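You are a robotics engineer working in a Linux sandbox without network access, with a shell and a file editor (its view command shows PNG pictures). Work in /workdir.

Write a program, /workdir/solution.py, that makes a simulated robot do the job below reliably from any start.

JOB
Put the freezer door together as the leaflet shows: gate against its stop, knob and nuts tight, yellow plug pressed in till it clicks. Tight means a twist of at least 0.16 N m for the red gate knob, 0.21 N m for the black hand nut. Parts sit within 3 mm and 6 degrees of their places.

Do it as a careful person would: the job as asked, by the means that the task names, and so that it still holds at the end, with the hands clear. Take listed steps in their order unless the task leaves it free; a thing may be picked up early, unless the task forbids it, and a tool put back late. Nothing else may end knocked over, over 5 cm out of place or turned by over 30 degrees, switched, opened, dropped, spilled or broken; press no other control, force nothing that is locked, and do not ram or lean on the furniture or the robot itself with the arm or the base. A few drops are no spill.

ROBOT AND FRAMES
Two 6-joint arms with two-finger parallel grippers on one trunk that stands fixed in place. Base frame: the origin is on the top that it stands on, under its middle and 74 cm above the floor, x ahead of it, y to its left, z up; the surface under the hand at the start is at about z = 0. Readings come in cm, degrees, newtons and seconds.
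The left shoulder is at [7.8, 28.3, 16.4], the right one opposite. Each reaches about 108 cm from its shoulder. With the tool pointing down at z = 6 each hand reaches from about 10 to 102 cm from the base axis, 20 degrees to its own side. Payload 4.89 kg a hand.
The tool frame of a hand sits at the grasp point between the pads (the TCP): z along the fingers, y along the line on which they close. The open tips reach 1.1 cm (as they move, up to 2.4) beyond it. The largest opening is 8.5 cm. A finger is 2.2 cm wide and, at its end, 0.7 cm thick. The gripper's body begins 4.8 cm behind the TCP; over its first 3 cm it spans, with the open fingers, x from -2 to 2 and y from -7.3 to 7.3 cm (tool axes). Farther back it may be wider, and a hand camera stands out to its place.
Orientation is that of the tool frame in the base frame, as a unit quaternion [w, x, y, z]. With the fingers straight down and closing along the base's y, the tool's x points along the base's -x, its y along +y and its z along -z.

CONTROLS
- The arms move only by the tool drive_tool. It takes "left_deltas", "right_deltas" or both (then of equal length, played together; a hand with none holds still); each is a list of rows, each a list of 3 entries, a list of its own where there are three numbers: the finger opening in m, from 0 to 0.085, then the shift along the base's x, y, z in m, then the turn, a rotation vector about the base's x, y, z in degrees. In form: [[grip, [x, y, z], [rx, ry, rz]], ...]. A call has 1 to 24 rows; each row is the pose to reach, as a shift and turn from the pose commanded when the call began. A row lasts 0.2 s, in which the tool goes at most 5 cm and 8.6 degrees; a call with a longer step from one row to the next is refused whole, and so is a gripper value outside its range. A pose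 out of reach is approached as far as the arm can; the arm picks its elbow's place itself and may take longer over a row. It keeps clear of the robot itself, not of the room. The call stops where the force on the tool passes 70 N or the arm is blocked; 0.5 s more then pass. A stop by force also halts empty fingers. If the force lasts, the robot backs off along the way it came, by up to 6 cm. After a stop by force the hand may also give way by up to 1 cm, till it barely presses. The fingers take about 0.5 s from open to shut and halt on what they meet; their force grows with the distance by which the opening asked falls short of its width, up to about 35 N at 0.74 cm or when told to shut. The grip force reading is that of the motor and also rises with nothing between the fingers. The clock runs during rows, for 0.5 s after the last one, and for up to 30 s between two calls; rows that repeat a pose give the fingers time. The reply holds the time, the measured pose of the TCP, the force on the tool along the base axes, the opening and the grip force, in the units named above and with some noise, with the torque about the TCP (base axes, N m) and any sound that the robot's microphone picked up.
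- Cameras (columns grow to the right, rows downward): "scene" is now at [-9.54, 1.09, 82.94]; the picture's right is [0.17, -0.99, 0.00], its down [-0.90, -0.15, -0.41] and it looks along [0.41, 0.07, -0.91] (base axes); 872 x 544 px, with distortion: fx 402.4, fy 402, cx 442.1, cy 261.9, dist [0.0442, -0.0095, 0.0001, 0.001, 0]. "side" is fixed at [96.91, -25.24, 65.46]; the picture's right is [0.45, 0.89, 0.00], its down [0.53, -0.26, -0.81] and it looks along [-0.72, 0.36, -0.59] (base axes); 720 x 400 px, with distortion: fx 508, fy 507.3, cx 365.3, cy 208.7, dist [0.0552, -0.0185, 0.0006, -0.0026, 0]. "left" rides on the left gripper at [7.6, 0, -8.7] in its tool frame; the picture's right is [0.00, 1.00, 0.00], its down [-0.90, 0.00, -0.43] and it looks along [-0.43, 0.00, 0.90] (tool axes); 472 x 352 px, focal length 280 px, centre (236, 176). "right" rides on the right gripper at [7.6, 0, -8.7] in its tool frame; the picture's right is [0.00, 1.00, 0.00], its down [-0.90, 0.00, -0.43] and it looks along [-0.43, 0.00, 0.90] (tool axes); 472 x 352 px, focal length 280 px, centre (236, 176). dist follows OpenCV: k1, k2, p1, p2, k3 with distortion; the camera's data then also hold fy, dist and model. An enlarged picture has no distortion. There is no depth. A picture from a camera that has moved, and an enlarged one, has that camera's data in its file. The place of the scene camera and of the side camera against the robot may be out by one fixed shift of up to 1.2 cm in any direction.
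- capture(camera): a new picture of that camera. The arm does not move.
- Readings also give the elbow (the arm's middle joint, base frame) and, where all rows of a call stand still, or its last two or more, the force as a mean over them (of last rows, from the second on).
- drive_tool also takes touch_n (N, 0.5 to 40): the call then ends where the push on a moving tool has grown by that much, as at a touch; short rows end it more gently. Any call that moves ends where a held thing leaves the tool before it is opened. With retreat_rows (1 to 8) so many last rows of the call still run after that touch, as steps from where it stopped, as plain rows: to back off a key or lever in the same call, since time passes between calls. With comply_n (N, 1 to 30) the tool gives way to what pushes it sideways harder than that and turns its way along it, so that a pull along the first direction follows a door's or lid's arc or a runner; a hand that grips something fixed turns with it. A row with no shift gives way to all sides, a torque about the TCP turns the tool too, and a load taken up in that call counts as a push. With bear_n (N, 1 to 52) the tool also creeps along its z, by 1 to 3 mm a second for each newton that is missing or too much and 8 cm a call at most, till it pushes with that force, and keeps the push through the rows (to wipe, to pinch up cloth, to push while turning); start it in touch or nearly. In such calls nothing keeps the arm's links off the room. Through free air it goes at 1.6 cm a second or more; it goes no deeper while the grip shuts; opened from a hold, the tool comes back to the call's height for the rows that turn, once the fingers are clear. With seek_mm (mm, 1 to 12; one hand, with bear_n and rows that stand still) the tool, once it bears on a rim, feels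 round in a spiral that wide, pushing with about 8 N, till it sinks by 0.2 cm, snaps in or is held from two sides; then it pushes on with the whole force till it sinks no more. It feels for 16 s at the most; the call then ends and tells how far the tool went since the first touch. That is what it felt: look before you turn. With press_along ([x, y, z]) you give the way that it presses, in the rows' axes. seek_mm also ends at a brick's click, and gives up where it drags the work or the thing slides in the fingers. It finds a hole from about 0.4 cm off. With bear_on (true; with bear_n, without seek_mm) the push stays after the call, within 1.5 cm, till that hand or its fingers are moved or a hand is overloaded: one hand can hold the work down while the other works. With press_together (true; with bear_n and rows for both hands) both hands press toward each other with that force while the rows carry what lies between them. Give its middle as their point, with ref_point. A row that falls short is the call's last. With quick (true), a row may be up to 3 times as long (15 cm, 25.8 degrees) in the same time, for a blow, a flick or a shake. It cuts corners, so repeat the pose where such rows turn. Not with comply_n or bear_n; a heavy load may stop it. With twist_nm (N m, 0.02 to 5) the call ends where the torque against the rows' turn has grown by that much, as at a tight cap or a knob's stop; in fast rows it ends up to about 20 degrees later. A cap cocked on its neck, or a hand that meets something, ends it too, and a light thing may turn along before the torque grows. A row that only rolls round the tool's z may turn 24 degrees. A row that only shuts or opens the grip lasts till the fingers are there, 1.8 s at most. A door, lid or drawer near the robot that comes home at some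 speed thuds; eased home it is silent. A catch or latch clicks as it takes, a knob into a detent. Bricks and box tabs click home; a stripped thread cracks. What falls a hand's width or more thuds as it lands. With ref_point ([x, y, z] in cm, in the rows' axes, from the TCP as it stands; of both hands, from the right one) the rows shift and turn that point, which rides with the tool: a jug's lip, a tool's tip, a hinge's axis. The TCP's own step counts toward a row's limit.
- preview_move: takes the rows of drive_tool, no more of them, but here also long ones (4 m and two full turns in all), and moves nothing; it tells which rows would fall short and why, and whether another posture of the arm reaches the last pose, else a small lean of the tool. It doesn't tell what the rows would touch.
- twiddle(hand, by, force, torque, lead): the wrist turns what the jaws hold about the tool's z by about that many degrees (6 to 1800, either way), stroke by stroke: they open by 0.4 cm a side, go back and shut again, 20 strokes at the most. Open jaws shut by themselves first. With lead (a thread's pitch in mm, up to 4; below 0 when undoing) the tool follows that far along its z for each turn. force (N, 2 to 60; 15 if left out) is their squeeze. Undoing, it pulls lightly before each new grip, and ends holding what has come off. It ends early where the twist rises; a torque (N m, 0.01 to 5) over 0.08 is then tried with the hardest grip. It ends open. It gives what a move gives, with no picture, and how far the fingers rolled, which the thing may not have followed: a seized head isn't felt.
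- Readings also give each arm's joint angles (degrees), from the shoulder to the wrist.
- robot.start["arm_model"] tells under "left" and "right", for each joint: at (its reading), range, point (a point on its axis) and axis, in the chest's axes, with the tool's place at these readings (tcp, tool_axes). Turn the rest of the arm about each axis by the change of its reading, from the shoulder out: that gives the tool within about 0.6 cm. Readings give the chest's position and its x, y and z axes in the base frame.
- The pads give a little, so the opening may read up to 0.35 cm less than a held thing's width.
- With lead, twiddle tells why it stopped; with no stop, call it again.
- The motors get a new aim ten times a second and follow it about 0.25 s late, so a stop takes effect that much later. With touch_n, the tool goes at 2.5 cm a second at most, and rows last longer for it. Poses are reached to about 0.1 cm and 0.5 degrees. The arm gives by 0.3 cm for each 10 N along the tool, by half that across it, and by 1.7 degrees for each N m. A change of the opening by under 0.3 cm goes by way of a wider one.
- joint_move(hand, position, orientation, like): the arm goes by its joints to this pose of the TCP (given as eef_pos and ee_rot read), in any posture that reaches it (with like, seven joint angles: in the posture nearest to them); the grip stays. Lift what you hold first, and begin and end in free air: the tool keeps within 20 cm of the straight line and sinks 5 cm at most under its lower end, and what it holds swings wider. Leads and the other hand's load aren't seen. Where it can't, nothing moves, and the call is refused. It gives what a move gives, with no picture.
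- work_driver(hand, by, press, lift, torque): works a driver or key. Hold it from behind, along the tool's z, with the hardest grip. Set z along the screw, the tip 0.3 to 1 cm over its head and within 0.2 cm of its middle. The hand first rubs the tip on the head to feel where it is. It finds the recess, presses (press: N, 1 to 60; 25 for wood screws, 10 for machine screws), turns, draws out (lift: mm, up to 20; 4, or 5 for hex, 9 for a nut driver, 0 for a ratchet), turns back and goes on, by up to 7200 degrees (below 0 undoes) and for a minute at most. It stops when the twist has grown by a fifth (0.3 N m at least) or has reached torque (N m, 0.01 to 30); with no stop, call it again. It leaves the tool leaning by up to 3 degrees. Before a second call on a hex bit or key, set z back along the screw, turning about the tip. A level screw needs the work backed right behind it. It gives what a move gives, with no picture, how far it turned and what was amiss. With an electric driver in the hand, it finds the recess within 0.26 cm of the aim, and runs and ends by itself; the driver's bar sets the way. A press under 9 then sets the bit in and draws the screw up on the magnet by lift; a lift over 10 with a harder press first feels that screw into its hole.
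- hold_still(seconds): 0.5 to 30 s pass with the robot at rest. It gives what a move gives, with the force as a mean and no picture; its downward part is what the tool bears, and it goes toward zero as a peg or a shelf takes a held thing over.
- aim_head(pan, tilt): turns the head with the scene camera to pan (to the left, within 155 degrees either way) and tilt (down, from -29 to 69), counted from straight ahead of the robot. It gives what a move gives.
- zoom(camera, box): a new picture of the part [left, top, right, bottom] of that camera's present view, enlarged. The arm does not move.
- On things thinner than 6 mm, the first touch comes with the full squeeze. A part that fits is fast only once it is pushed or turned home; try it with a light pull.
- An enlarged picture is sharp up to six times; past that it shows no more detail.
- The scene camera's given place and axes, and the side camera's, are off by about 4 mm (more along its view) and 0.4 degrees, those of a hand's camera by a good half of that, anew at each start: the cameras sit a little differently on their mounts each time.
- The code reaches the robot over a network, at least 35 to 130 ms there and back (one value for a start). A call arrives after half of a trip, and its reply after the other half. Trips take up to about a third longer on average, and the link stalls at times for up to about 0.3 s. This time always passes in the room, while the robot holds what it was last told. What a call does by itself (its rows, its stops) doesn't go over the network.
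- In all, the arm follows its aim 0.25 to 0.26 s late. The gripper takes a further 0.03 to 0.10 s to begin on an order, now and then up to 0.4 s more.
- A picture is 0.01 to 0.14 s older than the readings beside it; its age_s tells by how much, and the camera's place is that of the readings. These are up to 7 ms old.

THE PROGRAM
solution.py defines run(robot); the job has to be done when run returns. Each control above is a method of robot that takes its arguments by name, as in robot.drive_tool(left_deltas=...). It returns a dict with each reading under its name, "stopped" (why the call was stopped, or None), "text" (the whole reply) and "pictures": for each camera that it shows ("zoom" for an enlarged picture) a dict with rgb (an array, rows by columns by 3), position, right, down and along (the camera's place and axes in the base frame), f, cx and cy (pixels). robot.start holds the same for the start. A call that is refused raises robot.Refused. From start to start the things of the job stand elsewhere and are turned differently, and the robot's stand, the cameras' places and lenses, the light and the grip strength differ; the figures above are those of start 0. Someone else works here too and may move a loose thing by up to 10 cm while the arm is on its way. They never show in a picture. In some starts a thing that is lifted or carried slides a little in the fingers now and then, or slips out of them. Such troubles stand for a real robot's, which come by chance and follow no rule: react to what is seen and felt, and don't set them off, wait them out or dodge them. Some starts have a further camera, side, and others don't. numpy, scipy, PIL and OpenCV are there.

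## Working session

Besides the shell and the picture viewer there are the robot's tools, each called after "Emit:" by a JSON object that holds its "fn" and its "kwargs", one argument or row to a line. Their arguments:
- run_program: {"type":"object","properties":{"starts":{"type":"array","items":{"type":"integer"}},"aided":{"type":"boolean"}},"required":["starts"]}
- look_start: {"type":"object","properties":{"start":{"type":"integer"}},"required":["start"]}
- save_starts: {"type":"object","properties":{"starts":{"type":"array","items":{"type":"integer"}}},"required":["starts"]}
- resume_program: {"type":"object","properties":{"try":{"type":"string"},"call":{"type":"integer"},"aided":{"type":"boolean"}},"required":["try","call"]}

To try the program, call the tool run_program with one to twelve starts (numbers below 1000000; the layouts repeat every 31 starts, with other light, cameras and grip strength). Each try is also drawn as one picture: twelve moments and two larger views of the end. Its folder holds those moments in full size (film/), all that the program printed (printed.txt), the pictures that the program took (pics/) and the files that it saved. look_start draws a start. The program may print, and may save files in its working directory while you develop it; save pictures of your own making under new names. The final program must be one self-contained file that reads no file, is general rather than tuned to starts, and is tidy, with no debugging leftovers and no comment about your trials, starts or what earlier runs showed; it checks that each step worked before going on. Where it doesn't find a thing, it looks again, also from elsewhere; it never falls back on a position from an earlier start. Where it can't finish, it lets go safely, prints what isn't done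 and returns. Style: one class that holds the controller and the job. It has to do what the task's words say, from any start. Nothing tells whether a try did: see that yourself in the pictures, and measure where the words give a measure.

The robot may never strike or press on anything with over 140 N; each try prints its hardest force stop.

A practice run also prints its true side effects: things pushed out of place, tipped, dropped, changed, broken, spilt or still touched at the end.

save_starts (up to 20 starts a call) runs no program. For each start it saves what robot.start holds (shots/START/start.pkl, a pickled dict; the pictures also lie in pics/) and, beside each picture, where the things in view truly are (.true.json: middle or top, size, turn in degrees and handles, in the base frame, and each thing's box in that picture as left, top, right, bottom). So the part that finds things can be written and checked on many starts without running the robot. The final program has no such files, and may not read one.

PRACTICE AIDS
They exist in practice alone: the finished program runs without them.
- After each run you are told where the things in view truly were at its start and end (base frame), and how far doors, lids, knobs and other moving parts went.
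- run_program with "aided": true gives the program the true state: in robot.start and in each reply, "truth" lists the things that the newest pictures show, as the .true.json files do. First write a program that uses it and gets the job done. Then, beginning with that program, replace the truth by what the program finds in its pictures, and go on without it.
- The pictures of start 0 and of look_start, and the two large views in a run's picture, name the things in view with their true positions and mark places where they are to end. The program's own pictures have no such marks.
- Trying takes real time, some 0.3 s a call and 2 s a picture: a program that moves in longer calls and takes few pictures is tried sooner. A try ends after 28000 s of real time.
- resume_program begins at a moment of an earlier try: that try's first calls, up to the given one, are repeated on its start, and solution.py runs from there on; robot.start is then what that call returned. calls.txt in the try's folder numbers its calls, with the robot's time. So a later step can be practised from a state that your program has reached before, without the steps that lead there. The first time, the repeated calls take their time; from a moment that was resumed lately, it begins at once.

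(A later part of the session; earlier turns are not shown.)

```bash
cd /workdir && cat src/20_plan.py src/25_grasp.py src/30_look.py
```

```text
    # ------------------------------------------------------------------ room for the arms

    def leaflet_gap(self, spheres):
        """The least gap to the leaflet and to its stand behind it."""
        board = place(inv(self.leaflet @ frame(axes=spin([0.0, -LEAFLET_SLOPE, 0.0]))), spheres[..., :3])
        beyond = np.stack([board[..., 0] - LEAFLET_LENGTH, np.abs(board[..., 1]) - LEAFLET_HALF_WIDTH, board[..., 2]], -1)
        return (norm(np.maximum(beyond, 0.0), axis=-1) - spheres[..., 3]).min(1)

    def spheres(self, hand, postures):
        overhang = (0.0, 0.0)
        if self.load is not None and self.load.hand == hand:
            along = place(self.load.grip, SHAPES[self.load.kind].cloud)[:, 0]
            overhang = (along.min(), along.max())
        return arm_spheres(hand, np.atleast_2d(postures), overhang=overhang)

    def margins(self, hand, postures, other=None, floor=-9.0):
        """For each posture, the room that is left toward each kind of obstacle; below zero there is too little.

        other is the other arm's posture, and floor the height that the hand must keep.
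        """
        arm, reachable = self.spheres(hand, postures)
        whole, tool = joined(arm), joined(arm, ("hand", "fingers"))
        swinging = whole[:, 5:]
        gaps = [gap(tool, arm["trunk"]) - 3.0, gap(arm["wrist"], arm["trunk"]) - 4.0, gap(arm["load"], arm["trunk"]) - 0.5,
                gap(tool[:, 6:], arm["forearm"]) - 3.0, gap(whole, mast_spheres(self.state["head pan, tilt"][0])) - 0.8,
                self.leaflet_gap(whole) - 1.5, (self.ends[1] - swinging[..., 1] - swinging[..., 3]).min(1) - WALL_ROOM,
                (swinging[..., 1] - swinging[..., 3] - self.ends[0]).min(1) - WALL_ROOM,
                (arm["hand"][..., 2] - arm["hand"][..., 3]).min(1) - 2.0, (tool[..., 2] - tool[..., 3] - 5.0 * (tool[..., 0] > 56.0)).min(1) - floor,
                np.where(reachable, 99.0, -99.0)]
        if other is not None:
            gaps.append(gap(whole, joined(self.spheres(OTHER[hand], other)[0])) - 2.4)
        return np.stack(gaps, 1)

    def clearance(self, hand, postures, other=None):
        return self.margins(hand, postures, other).min(1)

    def routes(self, hand, first, last):
        """Yields clear ways from one posture to another: straight if it can be, else by way of others."""
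        other = self.present(OTHER[hand])
        floor = FREE_HEIGHT + (self.load.hold.tip if self.load is not None else 0.0)
        least = np.minimum(self.margins(hand, [first, last], other, floor) - 0.05, 0.0)

        def leg(start, end, needed):
            steps = between(hand, start, end)
            return steps if (self.margins(hand, steps, other, floor) >= needed).all() else None

        straight = leg(first, last, least.min(0))
        if straight is not None:
            yield straight
        random = np.random.default_rng(0)
        heads, tails = [], []
        for attempt in range(240):
            anchor = (first + random.random() * (last - first), first, last)[attempt % 3]
            via = anchor + random.normal(size=6) * [16, 12, 10, 20, 0, 0] * (0.5 + attempt / 120) + [0, 3, 5, 0, 0, 0]
            if self.margins(hand, via, other, floor).min() < 0.5:
                continue
            head, tail = leg(first, via, least[0]), leg(via, last, least[1])
            if head is not None and tail is not None:
                yield np.vstack([head, tail])
            elif head is not None or tail is not None:
                (heads if tail is None else tails).append(head if tail is None else np.vstack([via, tail]))
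                for head, tail in product(heads[-1:], tails[-6:]) if tail is None else product(heads[-6:], tails[-1:]):
                    middle = leg(head[-1], tail[0], 0.0)
                    if middle is not None:
                        yield np.vstack([head, middle, tail[1:]])

    def rests(self, hand):
        """Postures in which an idle arm stands upright, as far round as it can swing, the most usual first."""
        headings = np.arange(-160.0, 161.0, 10.0)
        stances = [(28, 92), (38, 84), (16, 96), (45, 62)]
        options = np.array([[heading, *stance, 0.0, 0.0, 0.0] for heading, stance in product(headings, stances)])
        clear = (self.clearance(hand, options) > 0.3).reshape(len(headings), -1)
        stretch = np.cumsum(~clear.any(1))
        here = np.argmin(np.abs(headings - self.present(hand)[0]) + 999.0 * ~clear.any(1))
        unusual = np.abs(headings + 60.0 * SIDE[hand])[:, None] + 12.0 * np.arange(len(stances))
        keep = (clear & (stretch == stretch[here])[:, None]).ravel()
        return options[keep][np.argsort(unusual.ravel()[keep])]

    def making_way(self, hand, postures):
        """Postures of the other arm that leave room for all of these, the present one first if it will do."""
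        if self.clearance(hand, postures).min() < 0.0:
            return []
        options = np.vstack([self.present(OTHER[hand]), self.rests(OTHER[hand])])
        working = joined(self.spheres(hand, postures)[0]).reshape(1, -1, 4)
        room = gap(joined(self.spheres(OTHER[hand], options)[0]), working) - 2.4
        order = np.argsort(0.04 * np.arange(len(room)) - np.minimum(room, 3.0))
        return options[order][room[order] > 0.0]

    # ------------------------------------------------------------------ choice of grips

    def things(self):
        """All that is known to stand on the bench."""
        on_plate = [Record(kind=part.kind, pose=self.plate @ part.pose) for part in self.fitted]
        return [Record(kind="plate", pose=self.plate)] + on_plate + self.loose

    def obstacles(self, without=None):
        return np.vstack([place(thing.pose, SHAPES[thing.kind].cloud) for thing in self.things() if thing is not without])

    @staticmethod
    def above(tool):
        """The pose over this one from which the hand comes down, and to which it goes up again."""
        return raised(tool, np.maximum(FREE_HEIGHT + 5.5 - tool[..., 2, 3], 4.0))

    def ease(self, hand, tools, openings, points):
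        """Rates tool poses by the room round the arm and the fingers; below zero a pose can't be used."""
        postures = postures_of(hand, np.concatenate([tools, self.above(tools)]))
        arm = self.clearance(hand, postures).reshape(2, -1).min(0)
        fingers = [min(hand_gap(tool, opening, points) for opening in openings) if room > 0.0 else 0.0
                   for tool, room in zip(tools, arm)]
        room = np.minimum(np.minimum(arm, 3.0) - 0.3, 3.0 * np.array(fingers) - 0.3)
        return room * (1.0 - np.abs(postures[:len(tools), 3]) / 600.0)

    def usable(self, hand, tool):
        return len(self.making_way(hand, postures_of(hand, np.array([tool, self.above(tool)])))) > 0

    def seating(self, step, hand, hold, grip, least=0.0):
        """The best pose of the tool for seating a part that lies so in the hand, and its rating."""
        seats = self.plate @ raised(step.seat, step.release - step.seat[2, 3]) @ frame(axes=about_z(PARTS[step.kind].turns))
        tools = seats @ inv(grip)
        eases = self.ease(hand, tools, (hold.width, hold.width + RELEASE), self.obstacles())
        for best in np.argsort(-eases):
            if eases[best] > least and self.usable(hand, tools[best]):
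                return tools[best], eases[best]
        return None, -1.0

    def grasps(self, part, holds, leans=(0.0,)):
        """The ways in which a loose part can be picked up, the easiest first."""
        ways, points = [], self.obstacles(without=part)
        for hand, hold, lean in product(HANDS, holds, leans):
            grip = inv(hold_pose(hold, lean))
            ease = self.ease(hand, (part.pose @ inv(grip))[None], (hold.width, hold.opening), points)[0]
            if ease > 0.0:
                habit = 0.01 * SIDE[hand] * part.pose[1, 3] - 0.02 * abs(lean)
                ways.append(Record(hand=hand, kind=part.kind, hold=hold, grip=grip, rating=ease + habit))
        ways.sort(key=lambda way: -way.rating)
        return (way for way in ways if self.usable(way.hand, part.pose @ inv(way.grip)))

    def direct_grasp(self, step, part):
        """A grip with which the part can be both picked up and seated."""
        ways = self.grasps(part, PARTS[part.kind].holds)
        return next((way for way in ways if self.seating(step, way.hand, way.hold, way.grip)[0] is not None), None)

    def free_places(self, kind, near, without=None):
        """Poses on the bench with room all round for this part, the nearest first."""
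        spots = np.array(list(product(np.arange(18.0, 48.0, 3.0), np.arange(-45.0, 46.0, 3.0), [0.0])))
        room = self.leaflet_gap(np.c_[spots, np.full(len(spots), 3.0)][:, None])
        for thing in self.things():
            if thing is not without:
                room = np.minimum(room, norm(spots - thing.pose[:3, 3] * [1, 1, 0], axis=1) - SHAPES[thing.kind].radius)
        spots = spots[room > SHAPES[kind].radius + 2.0]
        for spot in spots[np.argsort(norm(spots - near, axis=1))]:
            yield frame(spot, about_z(AROUND))

    def stopover(self, step, way, part):
        """A pose on the bench in which a part so held can be set down and then be taken with a grip that seats it."""
        points = self.obstacles(without=part)
        for poses in islice(self.free_places(way.kind, part.pose[:3, 3], without=part), 0, 60, 2):
            eases = self.ease(way.hand, poses @ inv(way.grip), (way.hold.width, way.hold.opening), points)
            for best in np.argsort(-eases)[:3]:
                if eases[best] > 1.5 and self.usable(way.hand, poses[best] @ inv(way.grip)):
                    if self.direct_grasp(step, Record(kind=way.kind, pose=poses[best])) is not None:
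                        return poses[best]
        return None

    # ------------------------------------------------------------------ taking pictures

    def zoom(self, camera, box):
        return self.call("zoom", camera=camera, box=[float(edge) for edge in box])["pictures"]["zoom"]

    def scene_picture(self):
        """The scene camera's whole view, put together from nine enlarged pictures."""
        plain = self.robot.start["pictures"]["scene"]
        size, centre = np.array(plain["rgb"].shape[1::-1]), np.array([plain["cx"], plain["cy"]])
        picture = new_picture(np.zeros((3 * size[1], 3 * size[0], 3), np.uint8), None, 3 * plain["f"], 3 * centre - 0.5)
        picture.blocked[:] = 255
        for corner in product(range(3), range(3)):
            low = np.array(corner) * size * 0.32
            tile = self.zoom("scene", [*low, *(low + 0.36 * size)])
            scale = picture.f / tile["f"]
            fit = np.c_[scale * np.eye(2), picture.centre - scale * (np.array([tile["cx"], tile["cy"]]) - 0.5)]
            inside = cv2.warpAffine(np.full(tile["rgb"].shape[:2], 255, np.uint8), fit, tuple(3 * size)) == 255
            picture.rgb[inside] = cv2.warpAffine(tile["rgb"], fit, tuple(3 * size))[inside]
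            picture.blocked[inside] = 0
            picture.pose = self.scene_shift @ camera_pose(tile)
        return self.hide_robot(picture, HANDS)

    def first_picture(self):
        """The scene camera's picture from the start, freed of its distortion."""
        shot = self.robot.start["pictures"]["scene"]
        centre = np.array([shot["cx"], shot["cy"]]) - 0.5
        lens, ideal = (np.r_[np.c_[np.diag([shot["f"], f]), centre], [UP]] for f in (shot.get("fy", shot["f"]), shot["f"]))
        pixels = cv2.initUndistortRectifyMap(lens, np.array(shot.get("dist", np.zeros(5))), None, ideal,
                                             shot["rgb"].shape[1::-1], cv2.CV_32FC2)[0]
        picture = new_picture(sample(shot["rgb"], pixels), camera_pose(shot), shot["f"], centre)
        picture.blocked = sample(picture.blocked, pixels, 255)
        return self.hide_robot(picture, HANDS)

    def hide_robot(self, picture, hands):
        for hand in hands:
            cover_spheres(picture, joined(self.spheres(hand, self.present(hand))[0])[0])
        mast = mast_spheres(self.state["head pan, tilt"][0])[0]
        cover_spheres(picture, mast[mast[:, 2] < 40.0])
        return picture

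    def hand_picture(self, hand, middle=None, radius=None):
        """A picture by a hand's camera, enlarged to what lies within a radius of a point."""
        plain, tool = self.robot.start["pictures"][hand], self.pose(hand)
        size = np.array(plain["rgb"].shape[1::-1])
        camera = tool @ self.mounts[hand]
        half, centre = size / 2, size / 2
        if middle is not None:
            seen = place(inv(camera), middle)
            half = half * np.clip(radius * plain["f"] / seen[2] / half[1], 0.3, 1.0)
            centre = np.clip([plain["cx"], plain["cy"]] + plain["f"] * seen[:2] / seen[2], half, size - half)
        shot = self.zoom(hand, [*(centre - half), *(centre + half)])
        picture = new_picture(shot["rgb"], camera, shot["f"], np.array([shot["cx"], shot["cy"]]) - 0.5)
        for box, side in product(hand_boxes(self.width(hand))[:4], (1.0, -1.0)):
            cover(picture, place(tool, np.array(list(product(*box.T))) * [1.0, side, 1.0]))
        return picture
```

```bash
cd /workdir && cat src/35_find.py src/40_handle.py
```

```text
    # ------------------------------------------------------------------ finding things

    def missing(self, kind):
        known = self.loose + self.fitted + ([] if self.load is None else [self.load])
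        return sum(step.kind == kind for step in STEPS) - sum(part.kind == kind for part in known)

    def bench_view(self, picture, sought=None):
        """The picture without the leaflet and without all else that is known, but for one part."""
        picture = without(picture, [Record(kind="leaflet", pose=self.leaflet)], 1.5)
        return without(picture, [thing for thing in self.things() if thing is not sought], 0.3)

    def bench_corners(self):
        return np.array([-7.0, self.ends[0] + 1.0]), np.array([60.0, self.ends[1] - 1.0])

    def collect(self, picture):
        """Notes the missing parts that a picture shows, the clear cases first."""
        for least, kind in product((0.5, 0.2), SEARCH_ORDER):
            if self.missing(kind):
                found = [part for part in candidates(self.bench_view(picture), kind, *self.bench_corners())
                         if part.score > least and all(kind != other.kind or distance(part.pose, other.pose) > 2.0
                                                       for other in self.mistaken)]
                self.loose += found[:self.missing(kind)]

    def overview(self):
        for hand in HANDS:
            self.park(hand)
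        return self.scene_picture()

    def survey(self):
        """Finds the leaflet, the bench's ends, the plate and the parts."""
        first = self.first_picture()
        self.leaflet = find_leaflet([first])
        scene = self.overview()
        self.ends = bench_ends(scene)
        self.leaflet = find_leaflet([first, scene])
        plates = candidates(without(scene, [Record(kind="leaflet", pose=self.leaflet)], 1.5), "plate", *self.bench_corners())
        if not plates:
            raise RuntimeError("the plate is not in sight")
        self.plate = plates[0].pose
        for hand in HANDS:
            self.calibrate(hand)
        self.scene_shift = frame((self.plate - plates[0].pose)[:3, 3])
        scene.pose = self.scene_shift @ scene.pose
        self.collect(scene)

    def calibrate(self, hand):
        """Measures the plate, and with it how the hand's camera sits, from four sides."""
        over = postures_of(hand, frame(self.plate[:3, 3] + 17.0 * UP, tool_axes(0.0))[None])[0]
        views = []
        for roll, rise in ((-120.0, 0.0), (-40.0, 8.0), (40.0, 0.0), (120.0, 8.0)):
            posture = over + [0.0, 0.0, rise, roll - over[3], 0.0, 0.0]
            if len(self.making_way(hand, posture[None])):
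                self.travel(hand, tool_poses(hand, posture[None])[0])
                views.append(self.hand_picture(hand))
        if len(views) < 3:
            raise RuntimeError(f"the {hand} hand can't look at the plate")
        turns = turned_about(self.plate, "plate", np.arange(-6.0, 7.0, 2.0))
        guess = match(views[1], mat_tone(views[1]), "plate", turns, 3.0, 50)
        measured = fit(views, "plate", guess.pose, LEVEL, (0.9, 0.5, 0.25, 0.12, 0.07), MOUNT_DOUBT)
        if measured.agree < 0.65:
            raise RuntimeError("the plate doesn't look as it should")
        self.plate, self.mounts[hand] = measured.pose, self.mounts[hand] @ measured.mount

    def look_at(self, hand, part):
        """Measures a loose part from above, or finds it nearby if it has been moved. Gives its pose, or None."""
        body = SHAPES[part.kind]
        middle = place(part.pose, body.middle)
        for radius, reach in ((body.radius + 4.0, 9.0), (30.0, 18.0)):
            picture = self.bench_view(self.hand_picture(hand, middle, radius), part)
            for guess in candidates(picture, part.kind, middle[:2] - reach, middle[:2] + reach)[:1]:
                measured = fit([picture], part.kind, guess.pose, LEVEL, (0.15, 0.07))
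                self.trace("look", guess, measured)
                if guess.score > 0.38 and measured.agree > 0.55:
                    return like(measured.pose, part.kind, part.pose)
        return None

    def measure_plate(self, picture):
        """Brings the plate's pose up to date from a hand's picture."""
        picture = without(picture, self.things()[1:len(self.fitted) + 1], 0.2)
        measured = fit([picture], "plate", self.plate, LEVEL)
        self.trace("plate", measured)
        if measured.agree < 0.55:
            turns = turned_about(self.plate, "plate", np.arange(-30.0, 31.0, 3.0))
            measured = fit([picture], "plate", match(picture, mat_tone(picture), "plate", turns, 11.0, 40).pose, LEVEL)
            self.trace("plate", measured)
        if measured.agree < 0.55:
            raise RuntimeError("the plate is not where it was")
        self.plate = measured.pose

    def measure_load(self, picture):
        """Brings up to date how the part lies in the fingers, between which it can slide and swing."""
        picture = Record(**{**vars(picture), "pose": self.mounts[self.load.hand]})
        starts = frame(np.outer([0.0, 0.3, -0.3, 0.6, -0.6, 0.9], UP)) @ self.load.grip
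        fits = [fit([picture], self.load.kind, start, (0.02, 0, 0.3, 0, 0, 0), (0.2, 0.1, 0.06)) for start in starts]
        slid = max(fits, key=lambda option: option.agree - 0.1 * distance(option.pose, self.load.grip))
        self.trace("load", fit([picture], self.load.kind, slid.pose, IN_FINGERS, (0.3, 0.15, 0.07)), slid)
        if distance(slid.pose, self.load.grip) > 0.15:
            self.load.grip = slid.pose

    # ------------------------------------------------------------------ picking and placing

    def held(self):
        """The part in the hand."""
        return Record(kind=self.load.kind, pose=self.pose(self.load.hand) @ self.load.grip)

    def plan(self, step, part):
        """A grip for a part, and where to set it down on the way if no grip reaches both it and its seat."""
        way = self.direct_grasp(step, part)
        if way is not None:
            return way, None
        for way in islice(self.grasps(part, PARTS[part.kind].holds + PARTS[part.kind].shifts, LEANS), 6):
            stopover = self.stopover(step, way, part)
            if stopover is not None:
                return way, stopover
        raise RuntimeError(f"there is no way to take hold of the {part.kind}")

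    def fetch(self, step):
        """Takes the step's part in a grip that can seat it."""
        for _ in range(8):
            if not any(part.kind == step.kind for part in self.loose):
                self.collect(self.overview())
            part = next((part for part in self.loose if part.kind == step.kind), None)
            if part is None:
                raise RuntimeError(f"the {step.kind} is not in sight")
            way, stopover = self.plan(step, part)
            tool = part.pose @ inv(way.grip)
            self.travel(way.hand, self.above(tool), [tool], way.hold.opening)
            pose = self.look_at(way.hand, part)
            if pose is None:
                self.forget(part)
                self.mistaken.append(part)
                continue
            part.pose = pose
            if self.within_reach(way, part):
                self.pick(way, part)
                if stopover is None:
                    return
                self.set_down(stopover)
        raise RuntimeError(f"the {step.kind} could not be picked up")

    def forget(self, part):
        self.loose = [other for other in self.loose if other is not part]

    def within_reach(self, way, part):
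        """Whether the hand can go down on a part from where it is."""
        tool, here = part.pose @ inv(way.grip), self.pose(way.hand)
        postures = postures_of(way.hand, np.array([tool, self.above(tool)]))
        return (distance(self.above(tool), here) < 2.5 and angle_between(tool, here) < 12.0
                and self.clearance(way.hand, postures, self.present(OTHER[way.hand])).min() > -0.3
                and hand_gap(tool, way.hold.opening, self.obstacles(without=part)) > 0.0)

    def pick(self, way, part):
        hand, tool = way.hand, part.pose @ inv(way.grip)
        top = place(part.pose, SHAPES[part.kind].cloud)[:, 2].max()
        self.move(hand, self.above(tool))
        self.move(hand, raised(tool, top - way.hold.tip + 1.0), hold=1)
        if self.move(hand, tool, stride=0.4, hold=1, touch_n=5.0):
            raise RuntimeError(f"the fingers met something over the {part.kind}")
        self.grip(hand, 0.0)
        if abs(self.width(hand) - way.hold.width) > min(0.3, 0.5 * way.hold.width):
            raise RuntimeError(f"the fingers did not close on the {part.kind}")
        offset = (inv(self.pose(hand)) @ tool)[:3, 3] * [1.0, 0.0, 1.0]
        self.load = Record(hand=hand, kind=part.kind, hold=way.hold, grip=frame(offset) @ way.grip)
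        gripped = fit([self.hand_picture(hand)], part.kind, self.held().pose, (0.1, 0.1, 0, 0, 0, 0), (0.3, 0.15, 0.07))
        self.trace("gripped", gripped)
        self.load.grip = frame((inv(self.pose(hand)) @ gripped.pose - self.load.grip)[:3, 3] * [1.0, 0.0, 0.0]) @ self.load.grip
        self.forget(part)
        if self.move(hand, self.above(tool), stride=2.5):
            raise RuntimeError(f"the {part.kind} did not come up")
        self.trace("lifted")

    def let_go(self, hand):
        """Opens the fingers just enough, and goes straight up."""
        self.load = None
        self.grip(hand, self.width(hand) + RELEASE)
        self.shift(hand, 2.0 * UP, stride=0.7)
        self.move(hand, self.above(raised(self.pose(hand), -2.0)), hold=1)

    def set_down(self, pose):
        hand, kind = self.load.hand, self.load.kind
        self.travel(hand, self.above(pose @ inv(self.load.grip)), [pose @ inv(self.load.grip)])
        self.measure_load(self.hand_picture(hand))
        tool = pose @ inv(self.load.grip)
        self.move(hand, raised(tool, 1.5))
        self.move(hand, raised(tool, -0.4), stride=0.2, touch_n=3.0)
        self.let_go(hand)
        self.loose.insert(0, Record(kind=kind, pose=pose))

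    def line_up(self, step):
        """Brings the part over its seat. Gives the tool's pose for seating it, from a fresh look at both."""
        hand = self.load.hand
        for _ in range(3):
            tool = self.seating(step, hand, self.load.hold, self.load.grip, -0.9)[0]
            if tool is None:
                raise RuntimeError(f"the {step.kind} can't be seated in this grip")
            seat = inv(self.plate) @ tool @ self.load.grip
            self.travel(hand, self.above(tool), [tool])
            picture = self.hand_picture(hand)
            self.measure_load(picture)
            self.measure_plate(without(picture, [self.held()], 0.3))
            aim = self.plate @ seat @ inv(self.load.grip)
            if distance(aim, tool) < 1.0 and angle_between(aim, tool) < 4.0:
                return aim
        raise RuntimeError(f"the {step.kind} could not be lined up")

    def seat(self, step):
        """Lowers the part till it touches, and feels for the hole if it stands on a rim."""
        hand = self.load.hand
        tool = frame(self.plate[:3, 1] * step.short) @ self.line_up(step)
        self.move(hand, self.above(tool))
        if self.move(hand, raised(tool, step.entry - step.release + 0.5), stride=0.5, hold=1, touch_n=6.0):
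            raise RuntimeError(f"the {step.kind} met something over its seat")
        self.move(hand, raised(tool, -0.3), stride=0.2, touch_n=4.0)
        self.trace("touched", step)
        if self.held().pose[2, 3] > step.release + 0.17:
            reply = self.stay(hand, 3, bear_n=7.0, seek_mm=4.0)
            self.trace("sought", step, reply)
        if self.held().pose[2, 3] > step.release + 0.17:
            raise RuntimeError(f"the {step.kind} does not go in")
```

```bash
cd /workdir && cat src/50_finish.py src/60_job.py dev.py exp.py mk.sh
```

```text
    # ------------------------------------------------------------------ pushing, screwing and pressing home

    def push_gate(self, hand):
        """Slides the gate, held by its block or by its knob, against the stop."""
        if not self.shift(hand, -1.0 * self.plate[:3, 1], stride=0.1, touch_n=5.0):
            raise RuntimeError("the gate did not meet its stop")
        self.trace("pushed")

    def twist(self, hand):
        return self.state[hand + "_moment"][2]

    def roll(self, hand, angle, sink=0.0, **options):
        """Sets the fingers, then sinks a little and rolls the tool, clockwise from above, which tightens."""
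        here, steps = self.pose(hand), np.linspace(0.0, angle, int(abs(angle) / 23.0) + 2)
        return self.follow(hand, np.array([here, *(raised(here, -sink) @ frame(axes=about_z(steps)))]), **options)

    def roll_range(self, hand, tool):
        """The rolls between which the hand can turn about this pose, after the other arm has made way."""
        posture, rolls = postures_of(hand, tool[None])[0], np.arange(-150.0, 151.0, 10.0)
        postures = posture + np.outer(rolls - posture[3], [0, 0, 0, 1, 0, 0])
        rests = self.making_way(hand, postures[self.clearance(hand, postures) > 0.0])
        if len(rests) and np.abs(rests[0] - self.present(OTHER[hand])).max() > 0.1:
            self.drive(OTHER[hand], rests[:4])
        clear = self.clearance(hand, postures, self.present(OTHER[hand])) > 0.0
        stretch = np.cumsum(~clear)
        rolls = rolls[clear & (stretch == stretch[np.argmin(np.abs(rolls - posture[3]) + 999.0 * ~clear)])]
        if len(rolls) < 5:
            raise RuntimeError("there is no room to turn the hand")
        return rolls.min(), rolls.max()

    def screw(self, step, hand):
        """Runs a knob or nut down its thread, stroke by stroke with a light grip, and tightens it."""
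        hold = PARTS[step.kind].holds[0]
        self.load = None
        self.grip(hand, hold.width + 0.9)
        position = (self.plate @ step.seat @ hold_pose(hold))[:3, 3] + 0.1 * UP
        low, high = self.roll_range(hand, frame(position, tool_axes(yaw_of(self.pose(hand)))))
        turned = 0.0
        while turned < 10 * 360.0:
            self.opening[hand] = hold.width + 0.9
            self.roll(hand, self.present(hand)[3] - high)
            self.move(hand, frame(position, tool_axes(yaw_of(self.pose(hand)))), hold=1)
            self.opening[hand] = hold.width - 0.45
            stopped = self.roll(hand, high - low, 0.1, twist_nm=0.12)
            turned += high - self.present(hand)[3]
            self.trace("stroke", turned)
            if stopped and self.tighten(step, hand, hold, low):
                return
        raise RuntimeError(f"the {step.kind} does not take the thread")

    def tighten(self, step, hand, hold, low):
        """Turns on by small steps with the hardest grip. Tells whether the twist has reached what is asked."""
        self.opening[hand] = hold.width + 0.9
        self.roll(hand, min(self.present(hand)[3] - low - 80.0, 0.0))
        idle = np.mean([self.stay(hand, 3)[hand + "_moment"][2] for _ in range(2)])
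        self.grip(hand, 0.0)
        twists = [0.0]
        while len(twists) < 40 and min(twists[-2:]) < step.twist + 0.09:
            self.roll(hand, 2.0 if twists[-1] < step.twist + 0.09 else 0.5, hold=2)
            twists.append(self.twist(hand) - idle)
        self.trace("twists", twists)
        return np.minimum(twists[1:], twists[:-1]).max() > step.twist + 0.04

    def press_plug(self, step, hand):
        for force in (15.0, 30.0):
            if "snap" not in self.heard:
                self.stay(hand, 6, bear_n=force)
        if "snap" not in self.heard:
            raise RuntimeError("the plug did not click")

    # ------------------------------------------------------------------ the job

    def inspect(self, step, hand):
        """Checks by a picture that a part sits in its place."""
        picture = self.hand_picture(hand)
        self.measure_plate(without(picture, [Record(kind=step.kind, pose=self.plate @ step.seat)], 0.2))
        self.trace("inspect", step, picture)

    def assemble(self, step):
        self.heard = ""
        if self.load is None:
            self.fetch(step)
        hand = self.load.hand
        self.seat(step)
        if step.kind == "knob":
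            self.push_gate(hand)
        if step.twist:
            self.screw(step, hand)
        if step.kind in ("gate", "knob"):
            self.push_gate(hand)
        if step.kind == "plug":
            self.press_plug(step, hand)
        self.let_go(hand)
        self.inspect(step, hand)
        self.fitted.append(Record(kind=step.kind, pose=step.seat))

    def recover(self):
        """Brings the hands up, and holds on only if the part is still between the fingers."""
        for hand in HANDS:
            self.stay(hand, 3)
            carrying = self.load is not None and self.load.hand == hand
            if carrying and abs(self.width(hand) - self.load.hold.width) > min(0.3, 0.5 * self.load.hold.width):
                self.trace("dropped", hand)
                self.load, carrying = None, False
            if not carrying and self.opening[hand] < self.width(hand):
                self.grip(hand, self.width(hand) + RELEASE)
            if self.pose(hand)[2, 3] < FREE_HEIGHT + 5.0:
                self.move(hand, self.above(self.pose(hand)), stride=1.5)

    def work(self):
        self.survey()
        for step in STEPS:
            for attempt in range(5):
                try:
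                    self.assemble(step)
                    break
                except RuntimeError as trouble:
                    self.trace("TROUBLE", trouble)
                    if attempt == 4:
                        raise
                    self.recover()
        for hand in HANDS:
            self.park(hand)


import time, pickle, re, builtins
LOG = open('log.txt', 'w')
def print(*a, **k): builtins.print(*a, **k, file=LOG, flush=True)
np.set_printoptions(precision=2, suppress=True, linewidth=170)
def true_pose(t):
    k=t['name'].split()[-1]; c=np.array([*t['centre'][:2],0.])
    if k=='plate': return k,frame(c+about_z(t['yaw'])@[1.2,0,0],about_z(t['yaw']))
    if k=='leaflet': a=t['yaw']+90; return k,frame(c-9.65*about_z(a)[:,0],about_z(a))
    return k,frame(c+UP*t['foot_top_z'][0],about_z(t['yaw']))
class Dev(DoorAssembler):
    show = False
    count = 0
    tag = ''
    def __init__(self, robot):
        super().__init__(robot); self.truth = {}; self.t0 = time.time(); self.note(robot.start); self.ncalls = 0
    def note(self, r):
        T = r.get('truth', [])
        for name in {t['name'] for t in T}:
            new = [t for t in T if t['name'] == name]
            old = [t for t in self.truth.get(name, []) if all(norm(np.subtract(t['centre'], n['centre'])) > 1.5 for n in new)]
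            self.truth[name] = (new + old)[:2 if name.endswith(('nut', 'spring')) else 1]
    def truths(self): return [t for v in self.truth.values() for t in v]
    def call(self, control, **k):
        self.ncalls += 1
        r = super().call(control, **k); self.note(r)
        if control == 'preview_move' and 'fall short' in r['text']: print('   PREVIEW', r['text'][:260].replace('\n', ' '))
        if 'left_eef_pos' in r:
            h = k.get('hand') or ('left' if 'left_deltas' in k else 'right')
            self.last = h
            extra = [l for l in r['text'].split('\n') if l and not l.startswith(('left_', 'right_', 'chest', 'head pan', 'time_s')) and 'joints allow' not in l and 'so far' not in l]
            extra = re.sub(r'; the commanded pose[^|]*| \((left|right) hand\)', '', ' | '.join(extra))[:300]
            if self.show or (extra and not any(o in k for o in ('touch_n', 'seek_mm', 'twist_nm'))):
                print('  ', self.ncalls, control[:5], h[0], {a: b for a, b in k.items() if 'deltas' not in a and a != 'hand'} or '', 't%.0f' % r['time_s'], r[h+'_eef_pos'], 'yaw%.1f' % yaw_of(self.pose(h)), 'F', r[h+'_force'], 'M', r[h+'_moment'], 'w', r[h+'_gripper_width'], r[h+'_gripper_force'], extra)
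        return r
    def keep(self, picture, cam, **more):
        self.count += 1; name = 'p%03d_%s_%s' % (self.count, cam, self.tag)
        cv2.imwrite(name + '.jpg', picture.rgb[:, :, ::-1], [cv2.IMWRITE_JPEG_QUALITY, 96, cv2.IMWRITE_JPEG_SAMPLING_FACTOR, cv2.IMWRITE_JPEG_SAMPLING_FACTOR_444])
        d = {k: v for k, v in vars(picture).items() if k not in ('rgb', 'layers', 'blocked')}
        pickle.dump(dict(d, blocked=cv2.imencode('.png', picture.blocked)[1], cam=cam, tag=self.tag, truth=self.truths(), call=self.ncalls, tools={h: self.pose(h) for h in HANDS}, widths={h: self.width(h) for h in HANDS}, mounts=dict(self.mounts), plate=self.plate, fitted=self.fitted, load=self.load, **more), open(name + '.pkl', 'wb'))
        picture.name = name
        return picture
    def scene_picture(self): return self.keep(super().scene_picture(), 'scene')
    def hand_picture(self, hand, *a, **k): return self.keep(super().hand_picture(hand, *a, **k), hand)
    def believe(self):
        self.loose = []
        for t in self.truths():
            k, P = true_pose(t)
            if k == 'plate': self.plate = P
            elif k == 'leaflet': self.leaflet = P
            elif k != 'carton': self.loose.append(Record(kind=k, pose=P))
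    def near_truth(self, kind, pose):
        m = place(pose, SHAPES[kind].middle); T = [t for t in self.truths() if t['name'].endswith(kind)]
        if not T: return 'no truth'
        t = min(T, key=lambda t: norm(t['centre'] - m))
        return 'err%s yaw%.0f tilt%s' % (m - t['centre'], wrap(yaw_of(pose) - t['yaw'], PARTS[kind].period) if PARTS[kind].period else 0, t['tilt'])
    def trace(self, what, *a):
        pre = '%4d %-7s' % (self.ncalls, what)
        if what == 'look': print(pre, 's%.2f a%.2f v%.2f' % (a[0].score, a[1].agree, a[1].seen), a[1].pose[:2, 3], self.near_truth(a[1].kind, a[1].pose))
        elif what == 'plate': print(pre, 'a%.2f v%.2f' % (a[0].agree, a[0].seen), 'moved', (a[0].pose - self.plate)[:2, 3], '%.2f' % wrap(yaw_of(a[0].pose) - yaw_of(self.plate)))
        elif what == 'load':
            m = SHAPES[self.load.kind].middle
            if len(a) > 1: pre += ' [z %.2f a%.2f]' % ((a[1].pose - self.load.grip)[2, 3], a[1].agree)
            print(pre, 'a%.2f v%.2f' % (a[0].agree, a[0].seen), 'd', place(a[0].pose, m) - place(self.load.grip, m), rotvec(a[0].pose[:3, :3] @ self.load.grip[:3, :3].T), 'w', self.width(self.load.hand), self.near_truth(self.load.kind, self.held().pose))
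        elif what == 'gripped': h = self.load.hand; print(pre, 'a%.2f' % a[0].agree, (inv(self.pose(h)) @ a[0].pose - self.load.grip)[:3, 3], 'g%.0f' % self.state[h + '_gripper_force'], self.near_truth(self.load.kind, self.held().pose))
        elif what == 'dropped':
            self.tag = self.load.kind + '_dropped'; self.call('hold_still', seconds=2.0); self.hand_picture(a[0]); self.tag = self.load.kind; self.note(self.robot.capture(camera='scene'))
            print(pre, self.load.kind, 'at', self.held().pose[:3, 3], 'plate', self.plate[:2, 3], [(t['centre'], t['tilt'], t['size']) for t in self.truths() if t['name'].endswith(self.load.kind)])
        elif what == 'lifted':
            self.tag = self.load.kind + '_' + what; p = self.hand_picture(self.load.hand); self.tag = self.load.kind
            self.trace('load', fit([Record(**{**vars(p), 'pose': self.mounts[self.load.hand]})], self.load.kind, self.load.grip, IN_FINGERS, (0.3, 0.15, 0.07)))
        elif what in ('touched', 'sought'): print(pre, (inv(self.plate @ a[0].seat) @ self.held().pose)[:3, 3], 'z%.2f' % self.held().pose[2, 3], self.force(self.load.hand), *[r['stopped'][:70] for r in a[1:]])
        elif what == 'pushed': print(pre, (inv(self.plate) @ self.held().pose)[:3, 3] if self.load else '')
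        elif what == 'stroke':
            h = self.last; print('(%.0f F%.0f g%.0f M%.2f)' % (a[0], norm(self.force(h)), self.state[h + '_gripper_force'], self.twist(h)), end=' ')
        elif what == 'twists': print(pre, np.array(a[0]))
        elif what == 'inspect':
            st, p = a; seat = self.plate @ st.seat; r = fit([p], st.kind, seat, (.3, .3, .3, 3, 3, 3), (0.3, 0.15, 0.07))
            print(pre, st.name, 'a%.2f v%.2f' % (r.agree, r.seen), (inv(seat) @ r.pose)[:3, 3], 'tilt%.1f' % tilt_of(r.pose), self.near_truth(st.kind, seat), self.heard, 't%.0f real%.0f' % (self.state['time_s'], time.time() - self.t0))
        else: print(pre, *a)
    def assemble(self, step):
        self.tag = step.kind; return super().assemble(step)
    def pick(self, way, part):
        print('%4d PICK' % self.ncalls, part.kind, way.hand, 'lean%.0f' % tilt_of(part.pose @ inv(way.grip) @ frame(axes=TOOL_DOWN)), 'w%.1f' % way.hold.width); return super().pick(way, part)
def run(robot):
    d = Dev(robot)
    try: d.work(); builtins.print('done')
    except RuntimeError as e:
        builtins.print('FAILED', e, d.ncalls); d.tag = 'fail'
        for h in HANDS: d.hand_picture(h)
#!/bin/bash
# ./mk.sh exp.py : experiment build with dev helpers
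cd /workdir; cat src/[0-8]*.py dev.py ${1:-exp.py} > solution.py; python3 -c "import ast;ast.parse(open('solution.py').read())"
```

```bash
cd /workdir && ls runs | tail -30; cat lib.py sub.py ghost.py; grep -n -B4 -A3 "TROUBLE" runs/026_start{1,3,9}/log.txt | cut -c1-260
```

```text
023_start5
023_start6
023_start7
023_start8
023_start9
024_start10
024_start11
024_start12
024_start13
024_start15
024_start16
024_start17
024_start18
024_start2
024_start20
025_start0
025_start1
025_start3
025_start4
025_start5
026_start1
026_start10
026_start11
026_start12
026_start2
026_start3
026_start6
026_start7
026_start8
026_start9
import glob,pickle,time,sys,json
exec(''.join(open(f).read() for f in sorted(glob.glob('/workdir/src/[0-8]*.py'))))
np.set_printoptions(precision=2, suppress=True, linewidth=170)
def true_pose(t):
    k=t['name'].split()[-1]; c=np.array([*t['centre'][:2],0.])
    if k=='plate': return k,frame(c+about_z(t['yaw'])@[1.2,0,0],about_z(t['yaw']))
    if k=='leaflet': a=t['yaw']+90; return k,frame(c-9.65*about_z(a)[:,0],about_z(a))
    return k,frame(c,about_z(t['yaw']))
def offline(s):
    from truth import truth
    st=pickle.load(open(f'/workdir/shots/{s}/start.pkl','rb')); j=DoorAssembler(Record(start=st))
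    j.leaflet=frame([-8,14,0],about_z(172.))
    for t in truth(s):
        k,P=true_pose(t)
        if k=='plate': j.plate=P
        elif k=='leaflet': j.leaflet=P
        elif k!='carton': j.loose.append(Record(kind=k,pose=P))
    return j
def load(f):
    f=f.replace('.jpg','.pkl'); d=pickle.load(open(f,'rb')); d['blocked']=(cv2.imdecode(d['blocked'],0)>0).astype(np.uint8)*255
    return Record(**d,rgb=cv2.imread(f.replace('.pkl','.jpg'))[:,:,::-1].copy(),layers={},file=f)
def ortho(p,x=(-45,95),y=(-100,100),res=.25,z=0,grid=10):
    X,Y=np.meshgrid(np.arange(x[1],x[0],-res),np.arange(y[1],y[0],-res),indexing='ij'); q=project(p,np.stack([X,Y,z+0*X],2)).astype(np.float32)
    rgb=p.rgb.copy(); rgb[p.blocked>0]//=2
    o=cv2.remap(rgb,q[...,0],q[...,1],cv2.INTER_LINEAR)[:,:,::-1].copy()
    if grid: o[(np.abs(wrap(X,grid))<res*1.1)&(np.abs(wrap(Y,grid))<res*1.1)]=(0,255,255)
    return o
def draw(p,things,im=None,col=(0,255,255),sc=1):
    if im is None:
        im=p.rgb[:,:,::-1].copy(); im[p.blocked>0]//=2; im=cv2.resize(im,None,fx=sc,fy=sc,interpolation=cv2.INTER_CUBIC)
    for t in things:
        for u in (edge_pixels(p,SHAPES[t.kind],t.pose)[1]+.5)*sc-.5:
            if np.abs(u).max()<5000: cv2.circle(im,(int(u[0]*16),int(u[1]*16)),12,col,-1,cv2.LINE_AA,4)
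    return im
def perr(kind,A,B):
    per=PARTS[kind].period; return (A-B)[:2,3],(wrap(yaw_of(A)-yaw_of(B),per) if per else 0.)
def sub(f,*pairs):
    s=open('/workdir/'+f).read()
    for a,b in zip(pairs[::2],pairs[1::2]):
        assert a in s,(f,a); s=s.replace(a,b)
    open('/workdir/'+f,'w').write(s)
from lib import *
W=pickle.load(open('/workdir/walls.pkl','rb'))
class Ghost(DoorAssembler):
    """perfect motion, no physics: tests the planning"""
    def __init__(s,n,seed=None):
        o=offline(n); super().__init__(o.robot); s.leaflet,s.plate,s.loose=o.leaflet,o.plate,o.loose; s.n=n
        s.P={h:DoorAssembler.pose(s,h) for h in HANDS}; s.nrows=0; s.out=[]; s.wall=99
        for k in dict.fromkeys(st.kind for st in STEPS):
            for _ in range(s.missing(k)): s.loose.append(Record(kind=k,pose=next(s.free_places(k,np.array([30,-30.,0])))[0]))
        if seed is not None:
            r=np.random.default_rng(seed)
            for p in s.loose:
                for _ in range(30):
                    q=frame([*r.uniform(-7,7,2),0])@turned_about(p.pose,p.kind,r.uniform(-180,180)); c=q[:2,3]; R=SHAPES[p.kind].radius
                    if all(norm(c-t.pose[:2,3])>R+SHAPES[t.kind].radius+1 for t in s.things() if t is not p) and min(norm(c-[6,42]),norm(c-[6,-42]))>10+R and norm(c)>8+R and c[0]>0 and s.leaflet_gap(np.array([[[*c,2,R]]]))[0]>3 and abs(c[1])<46: p.pose=q; break
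    def pose(s,h): return s.P[h]
    def width(s,h): return s.opening[h]
    def in_reach(s,*a): return True
    def stay(s,*a,**k): pass
    def follow(s,h,poses,hold=0,**k):
        s.P[h]=poses[-1]; s.nrows+=len(poses); w=joined(arm_spheres(h,postures_of(h,poses))[0])[:,5:]
        s.wall=min(s.wall,(W[s.n][1]-w[...,1]-w[...,3]).min(),(w[...,1]-w[...,3]-W[s.n][0]).min())
    def look_at(s,h,p): return p.pose
    def hand_picture(s,*a): return None
    def measure_load(s,p): pass
    def pick(s,way,part):
        s.P[way.hand]=s.above(part.pose@inv(way.grip)); s.load=Record(hand=way.hand,kind=part.kind,hold=way.hold,grip=way.grip); s.forget(part)
        l=tilt_of(part.pose@inv(way.grip)@frame(axes=TOOL_DOWN)); s.out.append(way.hand[0]+(f'{l:.0f}' if l>1 else ''))
    def go(s):
        e0=''
        for h in HANDS: s.park(h)
        s.ends=W[s.n].copy(); s.out.append(f'{e0}{s.ends}')
        for h in HANDS:
            over=postures_of(h,frame(s.plate[:3,3]+17*UP,tool_axes(0.))[None])[0]; n=0
            for roll,rise in ((-120.,0.),(-40.,8.),(40.,0.),(120.,8.)):
                q=over+[0,0,rise,roll-over[3],0,0]
                if len(s.making_way(h,q[None])): s.travel(h,tool_poses(h,q[None])[0]); n+=1
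            if n<4: s.out.append(f'{h} views {n}')
        for st in STEPS:
            try:
                s.fetch(st); h=s.load.hand; t=s.seating(st,h,s.load.hold,s.load.grip,-.9)[0]; s.travel(h,s.above(t),[t])
                if st.twist:
                    s.P[h]=t; s.load=None; lo,hi=s.roll_range(h,t); s.P[h]=s.above(t)
                    if hi-lo<250: s.out.append(f'roll{hi-lo:.0f}')
            except RuntimeError as e:
                P=[p for p in s.loose if p.kind==st.kind]; s.out.append(f'<{st.name} {P[0].pose[:2,3].round() if P else ""}: {e}>')
                if s.load is None and P: s.forget(P[0])
            s.load=None; s.fitted.append(Record(kind=st.kind,pose=st.seat))
        for h in HANDS: s.park(h)
if __name__=='__main__':
    seed=None if sys.argv[1]=='-' else int(sys.argv[1])
    for n in map(int,sys.argv[2:]):
        g=Ghost(n,None if seed is None else seed*100+n); t0=time.time()
        try: g.go()
        except RuntimeError as e: g.out.append(f'FAIL {e}')
        print(n,*g.out,'rows',g.nrows,'wall%.1f'%g.wall,'%.0fs'%(time.time()-t0),flush=True)
runs/026_start1/log.txt-14-  76 load    [z -0.18 a0.58] a0.63 v0.46 d [-0.01  0.   -0.08] [-0.03  2.08  0.08] w 3.2 err[ 0.04 -0.01 -0.02] yaw0 tilt0
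runs/026_start1/log.txt-15-  76 plate   a0.79 v0.50 moved [ 0.05 -0.03] -0.35
runs/026_start1/log.txt-16-  79 touched [0.   0.31 0.18] z2.78 [ 0.8 -0.1 -0.1]
runs/026_start1/log.txt-17-  80 sought  [-0.11  0.35  0.17] z2.77 [-0.2 -1.4  0.9] stopped in row 3 (right hand): it sank and bears again, or is held fro
runs/026_start1/log.txt:18:  80 TROUBLE the gate does not go in
runs/026_start1/log.txt-19-  86 load    [z -0.00 a0.58] a0.68 v0.46 d [-0.06  0.01  0.14] [-0.04  1.13  0.17] w 3.2 err[0.   0.01 0.21] yaw0 tilt0
runs/026_start1/log.txt-20-  86 plate   a0.83 v0.50 moved [-0.04  0.04] 0.12
runs/026_start1/log.txt-21-  89 touched [-0.04  0.32  0.17] z2.77 [0.2 0.6 0. ]
--
runs/026_start1/log.txt-80- 308 plate   a0.88 v0.42 moved [ 0.01 -0.07] 0.10
runs/026_start1/log.txt-81- 308 inspect first nut a0.57 v1.00 [-0.08 -0.11 -0.08] tilt0.9 err[ 0.02 -0.02 -0.01] yaw-24 tilt0  t523 real861
runs/026_start1/log.txt-82- 313 look    s0.77 a0.93 v1.00 [ 19.46 -36.69] err[ 0.06  0.01 -0.01] yaw-0 tilt0
runs/026_start1/log.txt-83- 313 PICK nut left lean0 w3.1
runs/026_start1/log.txt:84: 317 TROUBLE the fingers did not close on the nut
runs/026_start1/log.txt-85- 325 look    s0.78 a0.95 v1.00 [ 19.43 -36.69] err[ 0.03  0.01 -0.01] yaw-0 tilt0
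runs/026_start1/log.txt-86- 325 PICK nut left lean0 w3.1
runs/026_start1/log.txt:87: 329 TROUBLE the fingers did not close on the nut
runs/026_start1/log.txt-88- 336 look    s0.77 a0.95 v1.00 [ 19.49 -36.72] err[-0.01 -0.02 -0.01] yaw0 tilt0
runs/026_start1/log.txt-89- 336 PICK nut left lean0 w3.1
runs/026_start1/log.txt:90: 340 TROUBLE the fingers did not close on the nut
runs/026_start1/log.txt-91- 347 look    s0.77 a0.95 v1.00 [ 19.47 -36.72] err[-0.03 -0.02 -0.01] yaw-0 tilt0
runs/026_start1/log.txt-92- 347 PICK nut left lean0 w3.1
runs/026_start1/log.txt:93: 351 TROUBLE the fingers did not close on the nut
runs/026_start1/log.txt-94- 357 look    s0.74 a0.95 v1.00 [ 16.36 -35.46] err[ 0.06  0.04 -0.01] yaw-1 tilt0
runs/026_start1/log.txt-95- 360 look    s0.81 a0.94 v1.00 [ 16.35 -35.45] err[ 0.05  0.05 -0.01] yaw-0 tilt0
runs/026_start1/log.txt-96- 360 PICK nut left lean20 w3.1
--
runs/026_start9/log.txt-79- 297 gripped a0.83 [-0.06  0.02  0.  ] g27 err[ 0.04 -0.02 -0.01] yaw-0 tilt0
runs/026_start9/log.txt-80-   298 drive l  t512 [32.34, -39.71, 14.79] yaw-72.0 F [-0.3, 0.4, -0.2] M [-0.01, -0.04, -0.01] w 0.0 21.3 heard: thud
runs/026_start9/log.txt-81- 299 load    a0.00 v0.07 d [0. 0. 0.] [0. 0. 0.] w 0.0 err[ 0.45 -0.26 11.91] yaw-24 tilt0
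runs/026_start9/log.txt-82-   301 drive l  t513 [32.4, -39.7, 14.91] yaw-72.0 F [-1.0, -0.4, 0.7] M [-0.03, 0.02, 0.01] w 0.0 20.8 stopped in row 1: the held thing left the tool
runs/026_start9/log.txt:83: 301 TROUBLE the left arm was stopped on its way
runs/026_start9/log.txt-84- 302 dropped nut at [ 32.3  -39.73  11.93] plate [29.98 -5.97] [([25.2, -11.3, 7.3], 0, [3.2, 3.2, 1.8]), ([31.9, -39.5, 0.9], 0, [3.2, 3.2, 1.8])]
runs/026_start9/log.txt-85- 319 look    s0.80 a0.93 v1.00 [ 31.94 -39.56] err[ 0.04 -0.06 -0.01] yaw-1 tilt0
runs/026_start9/log.txt-86- 319 PICK nut left lean0 w3.1
```

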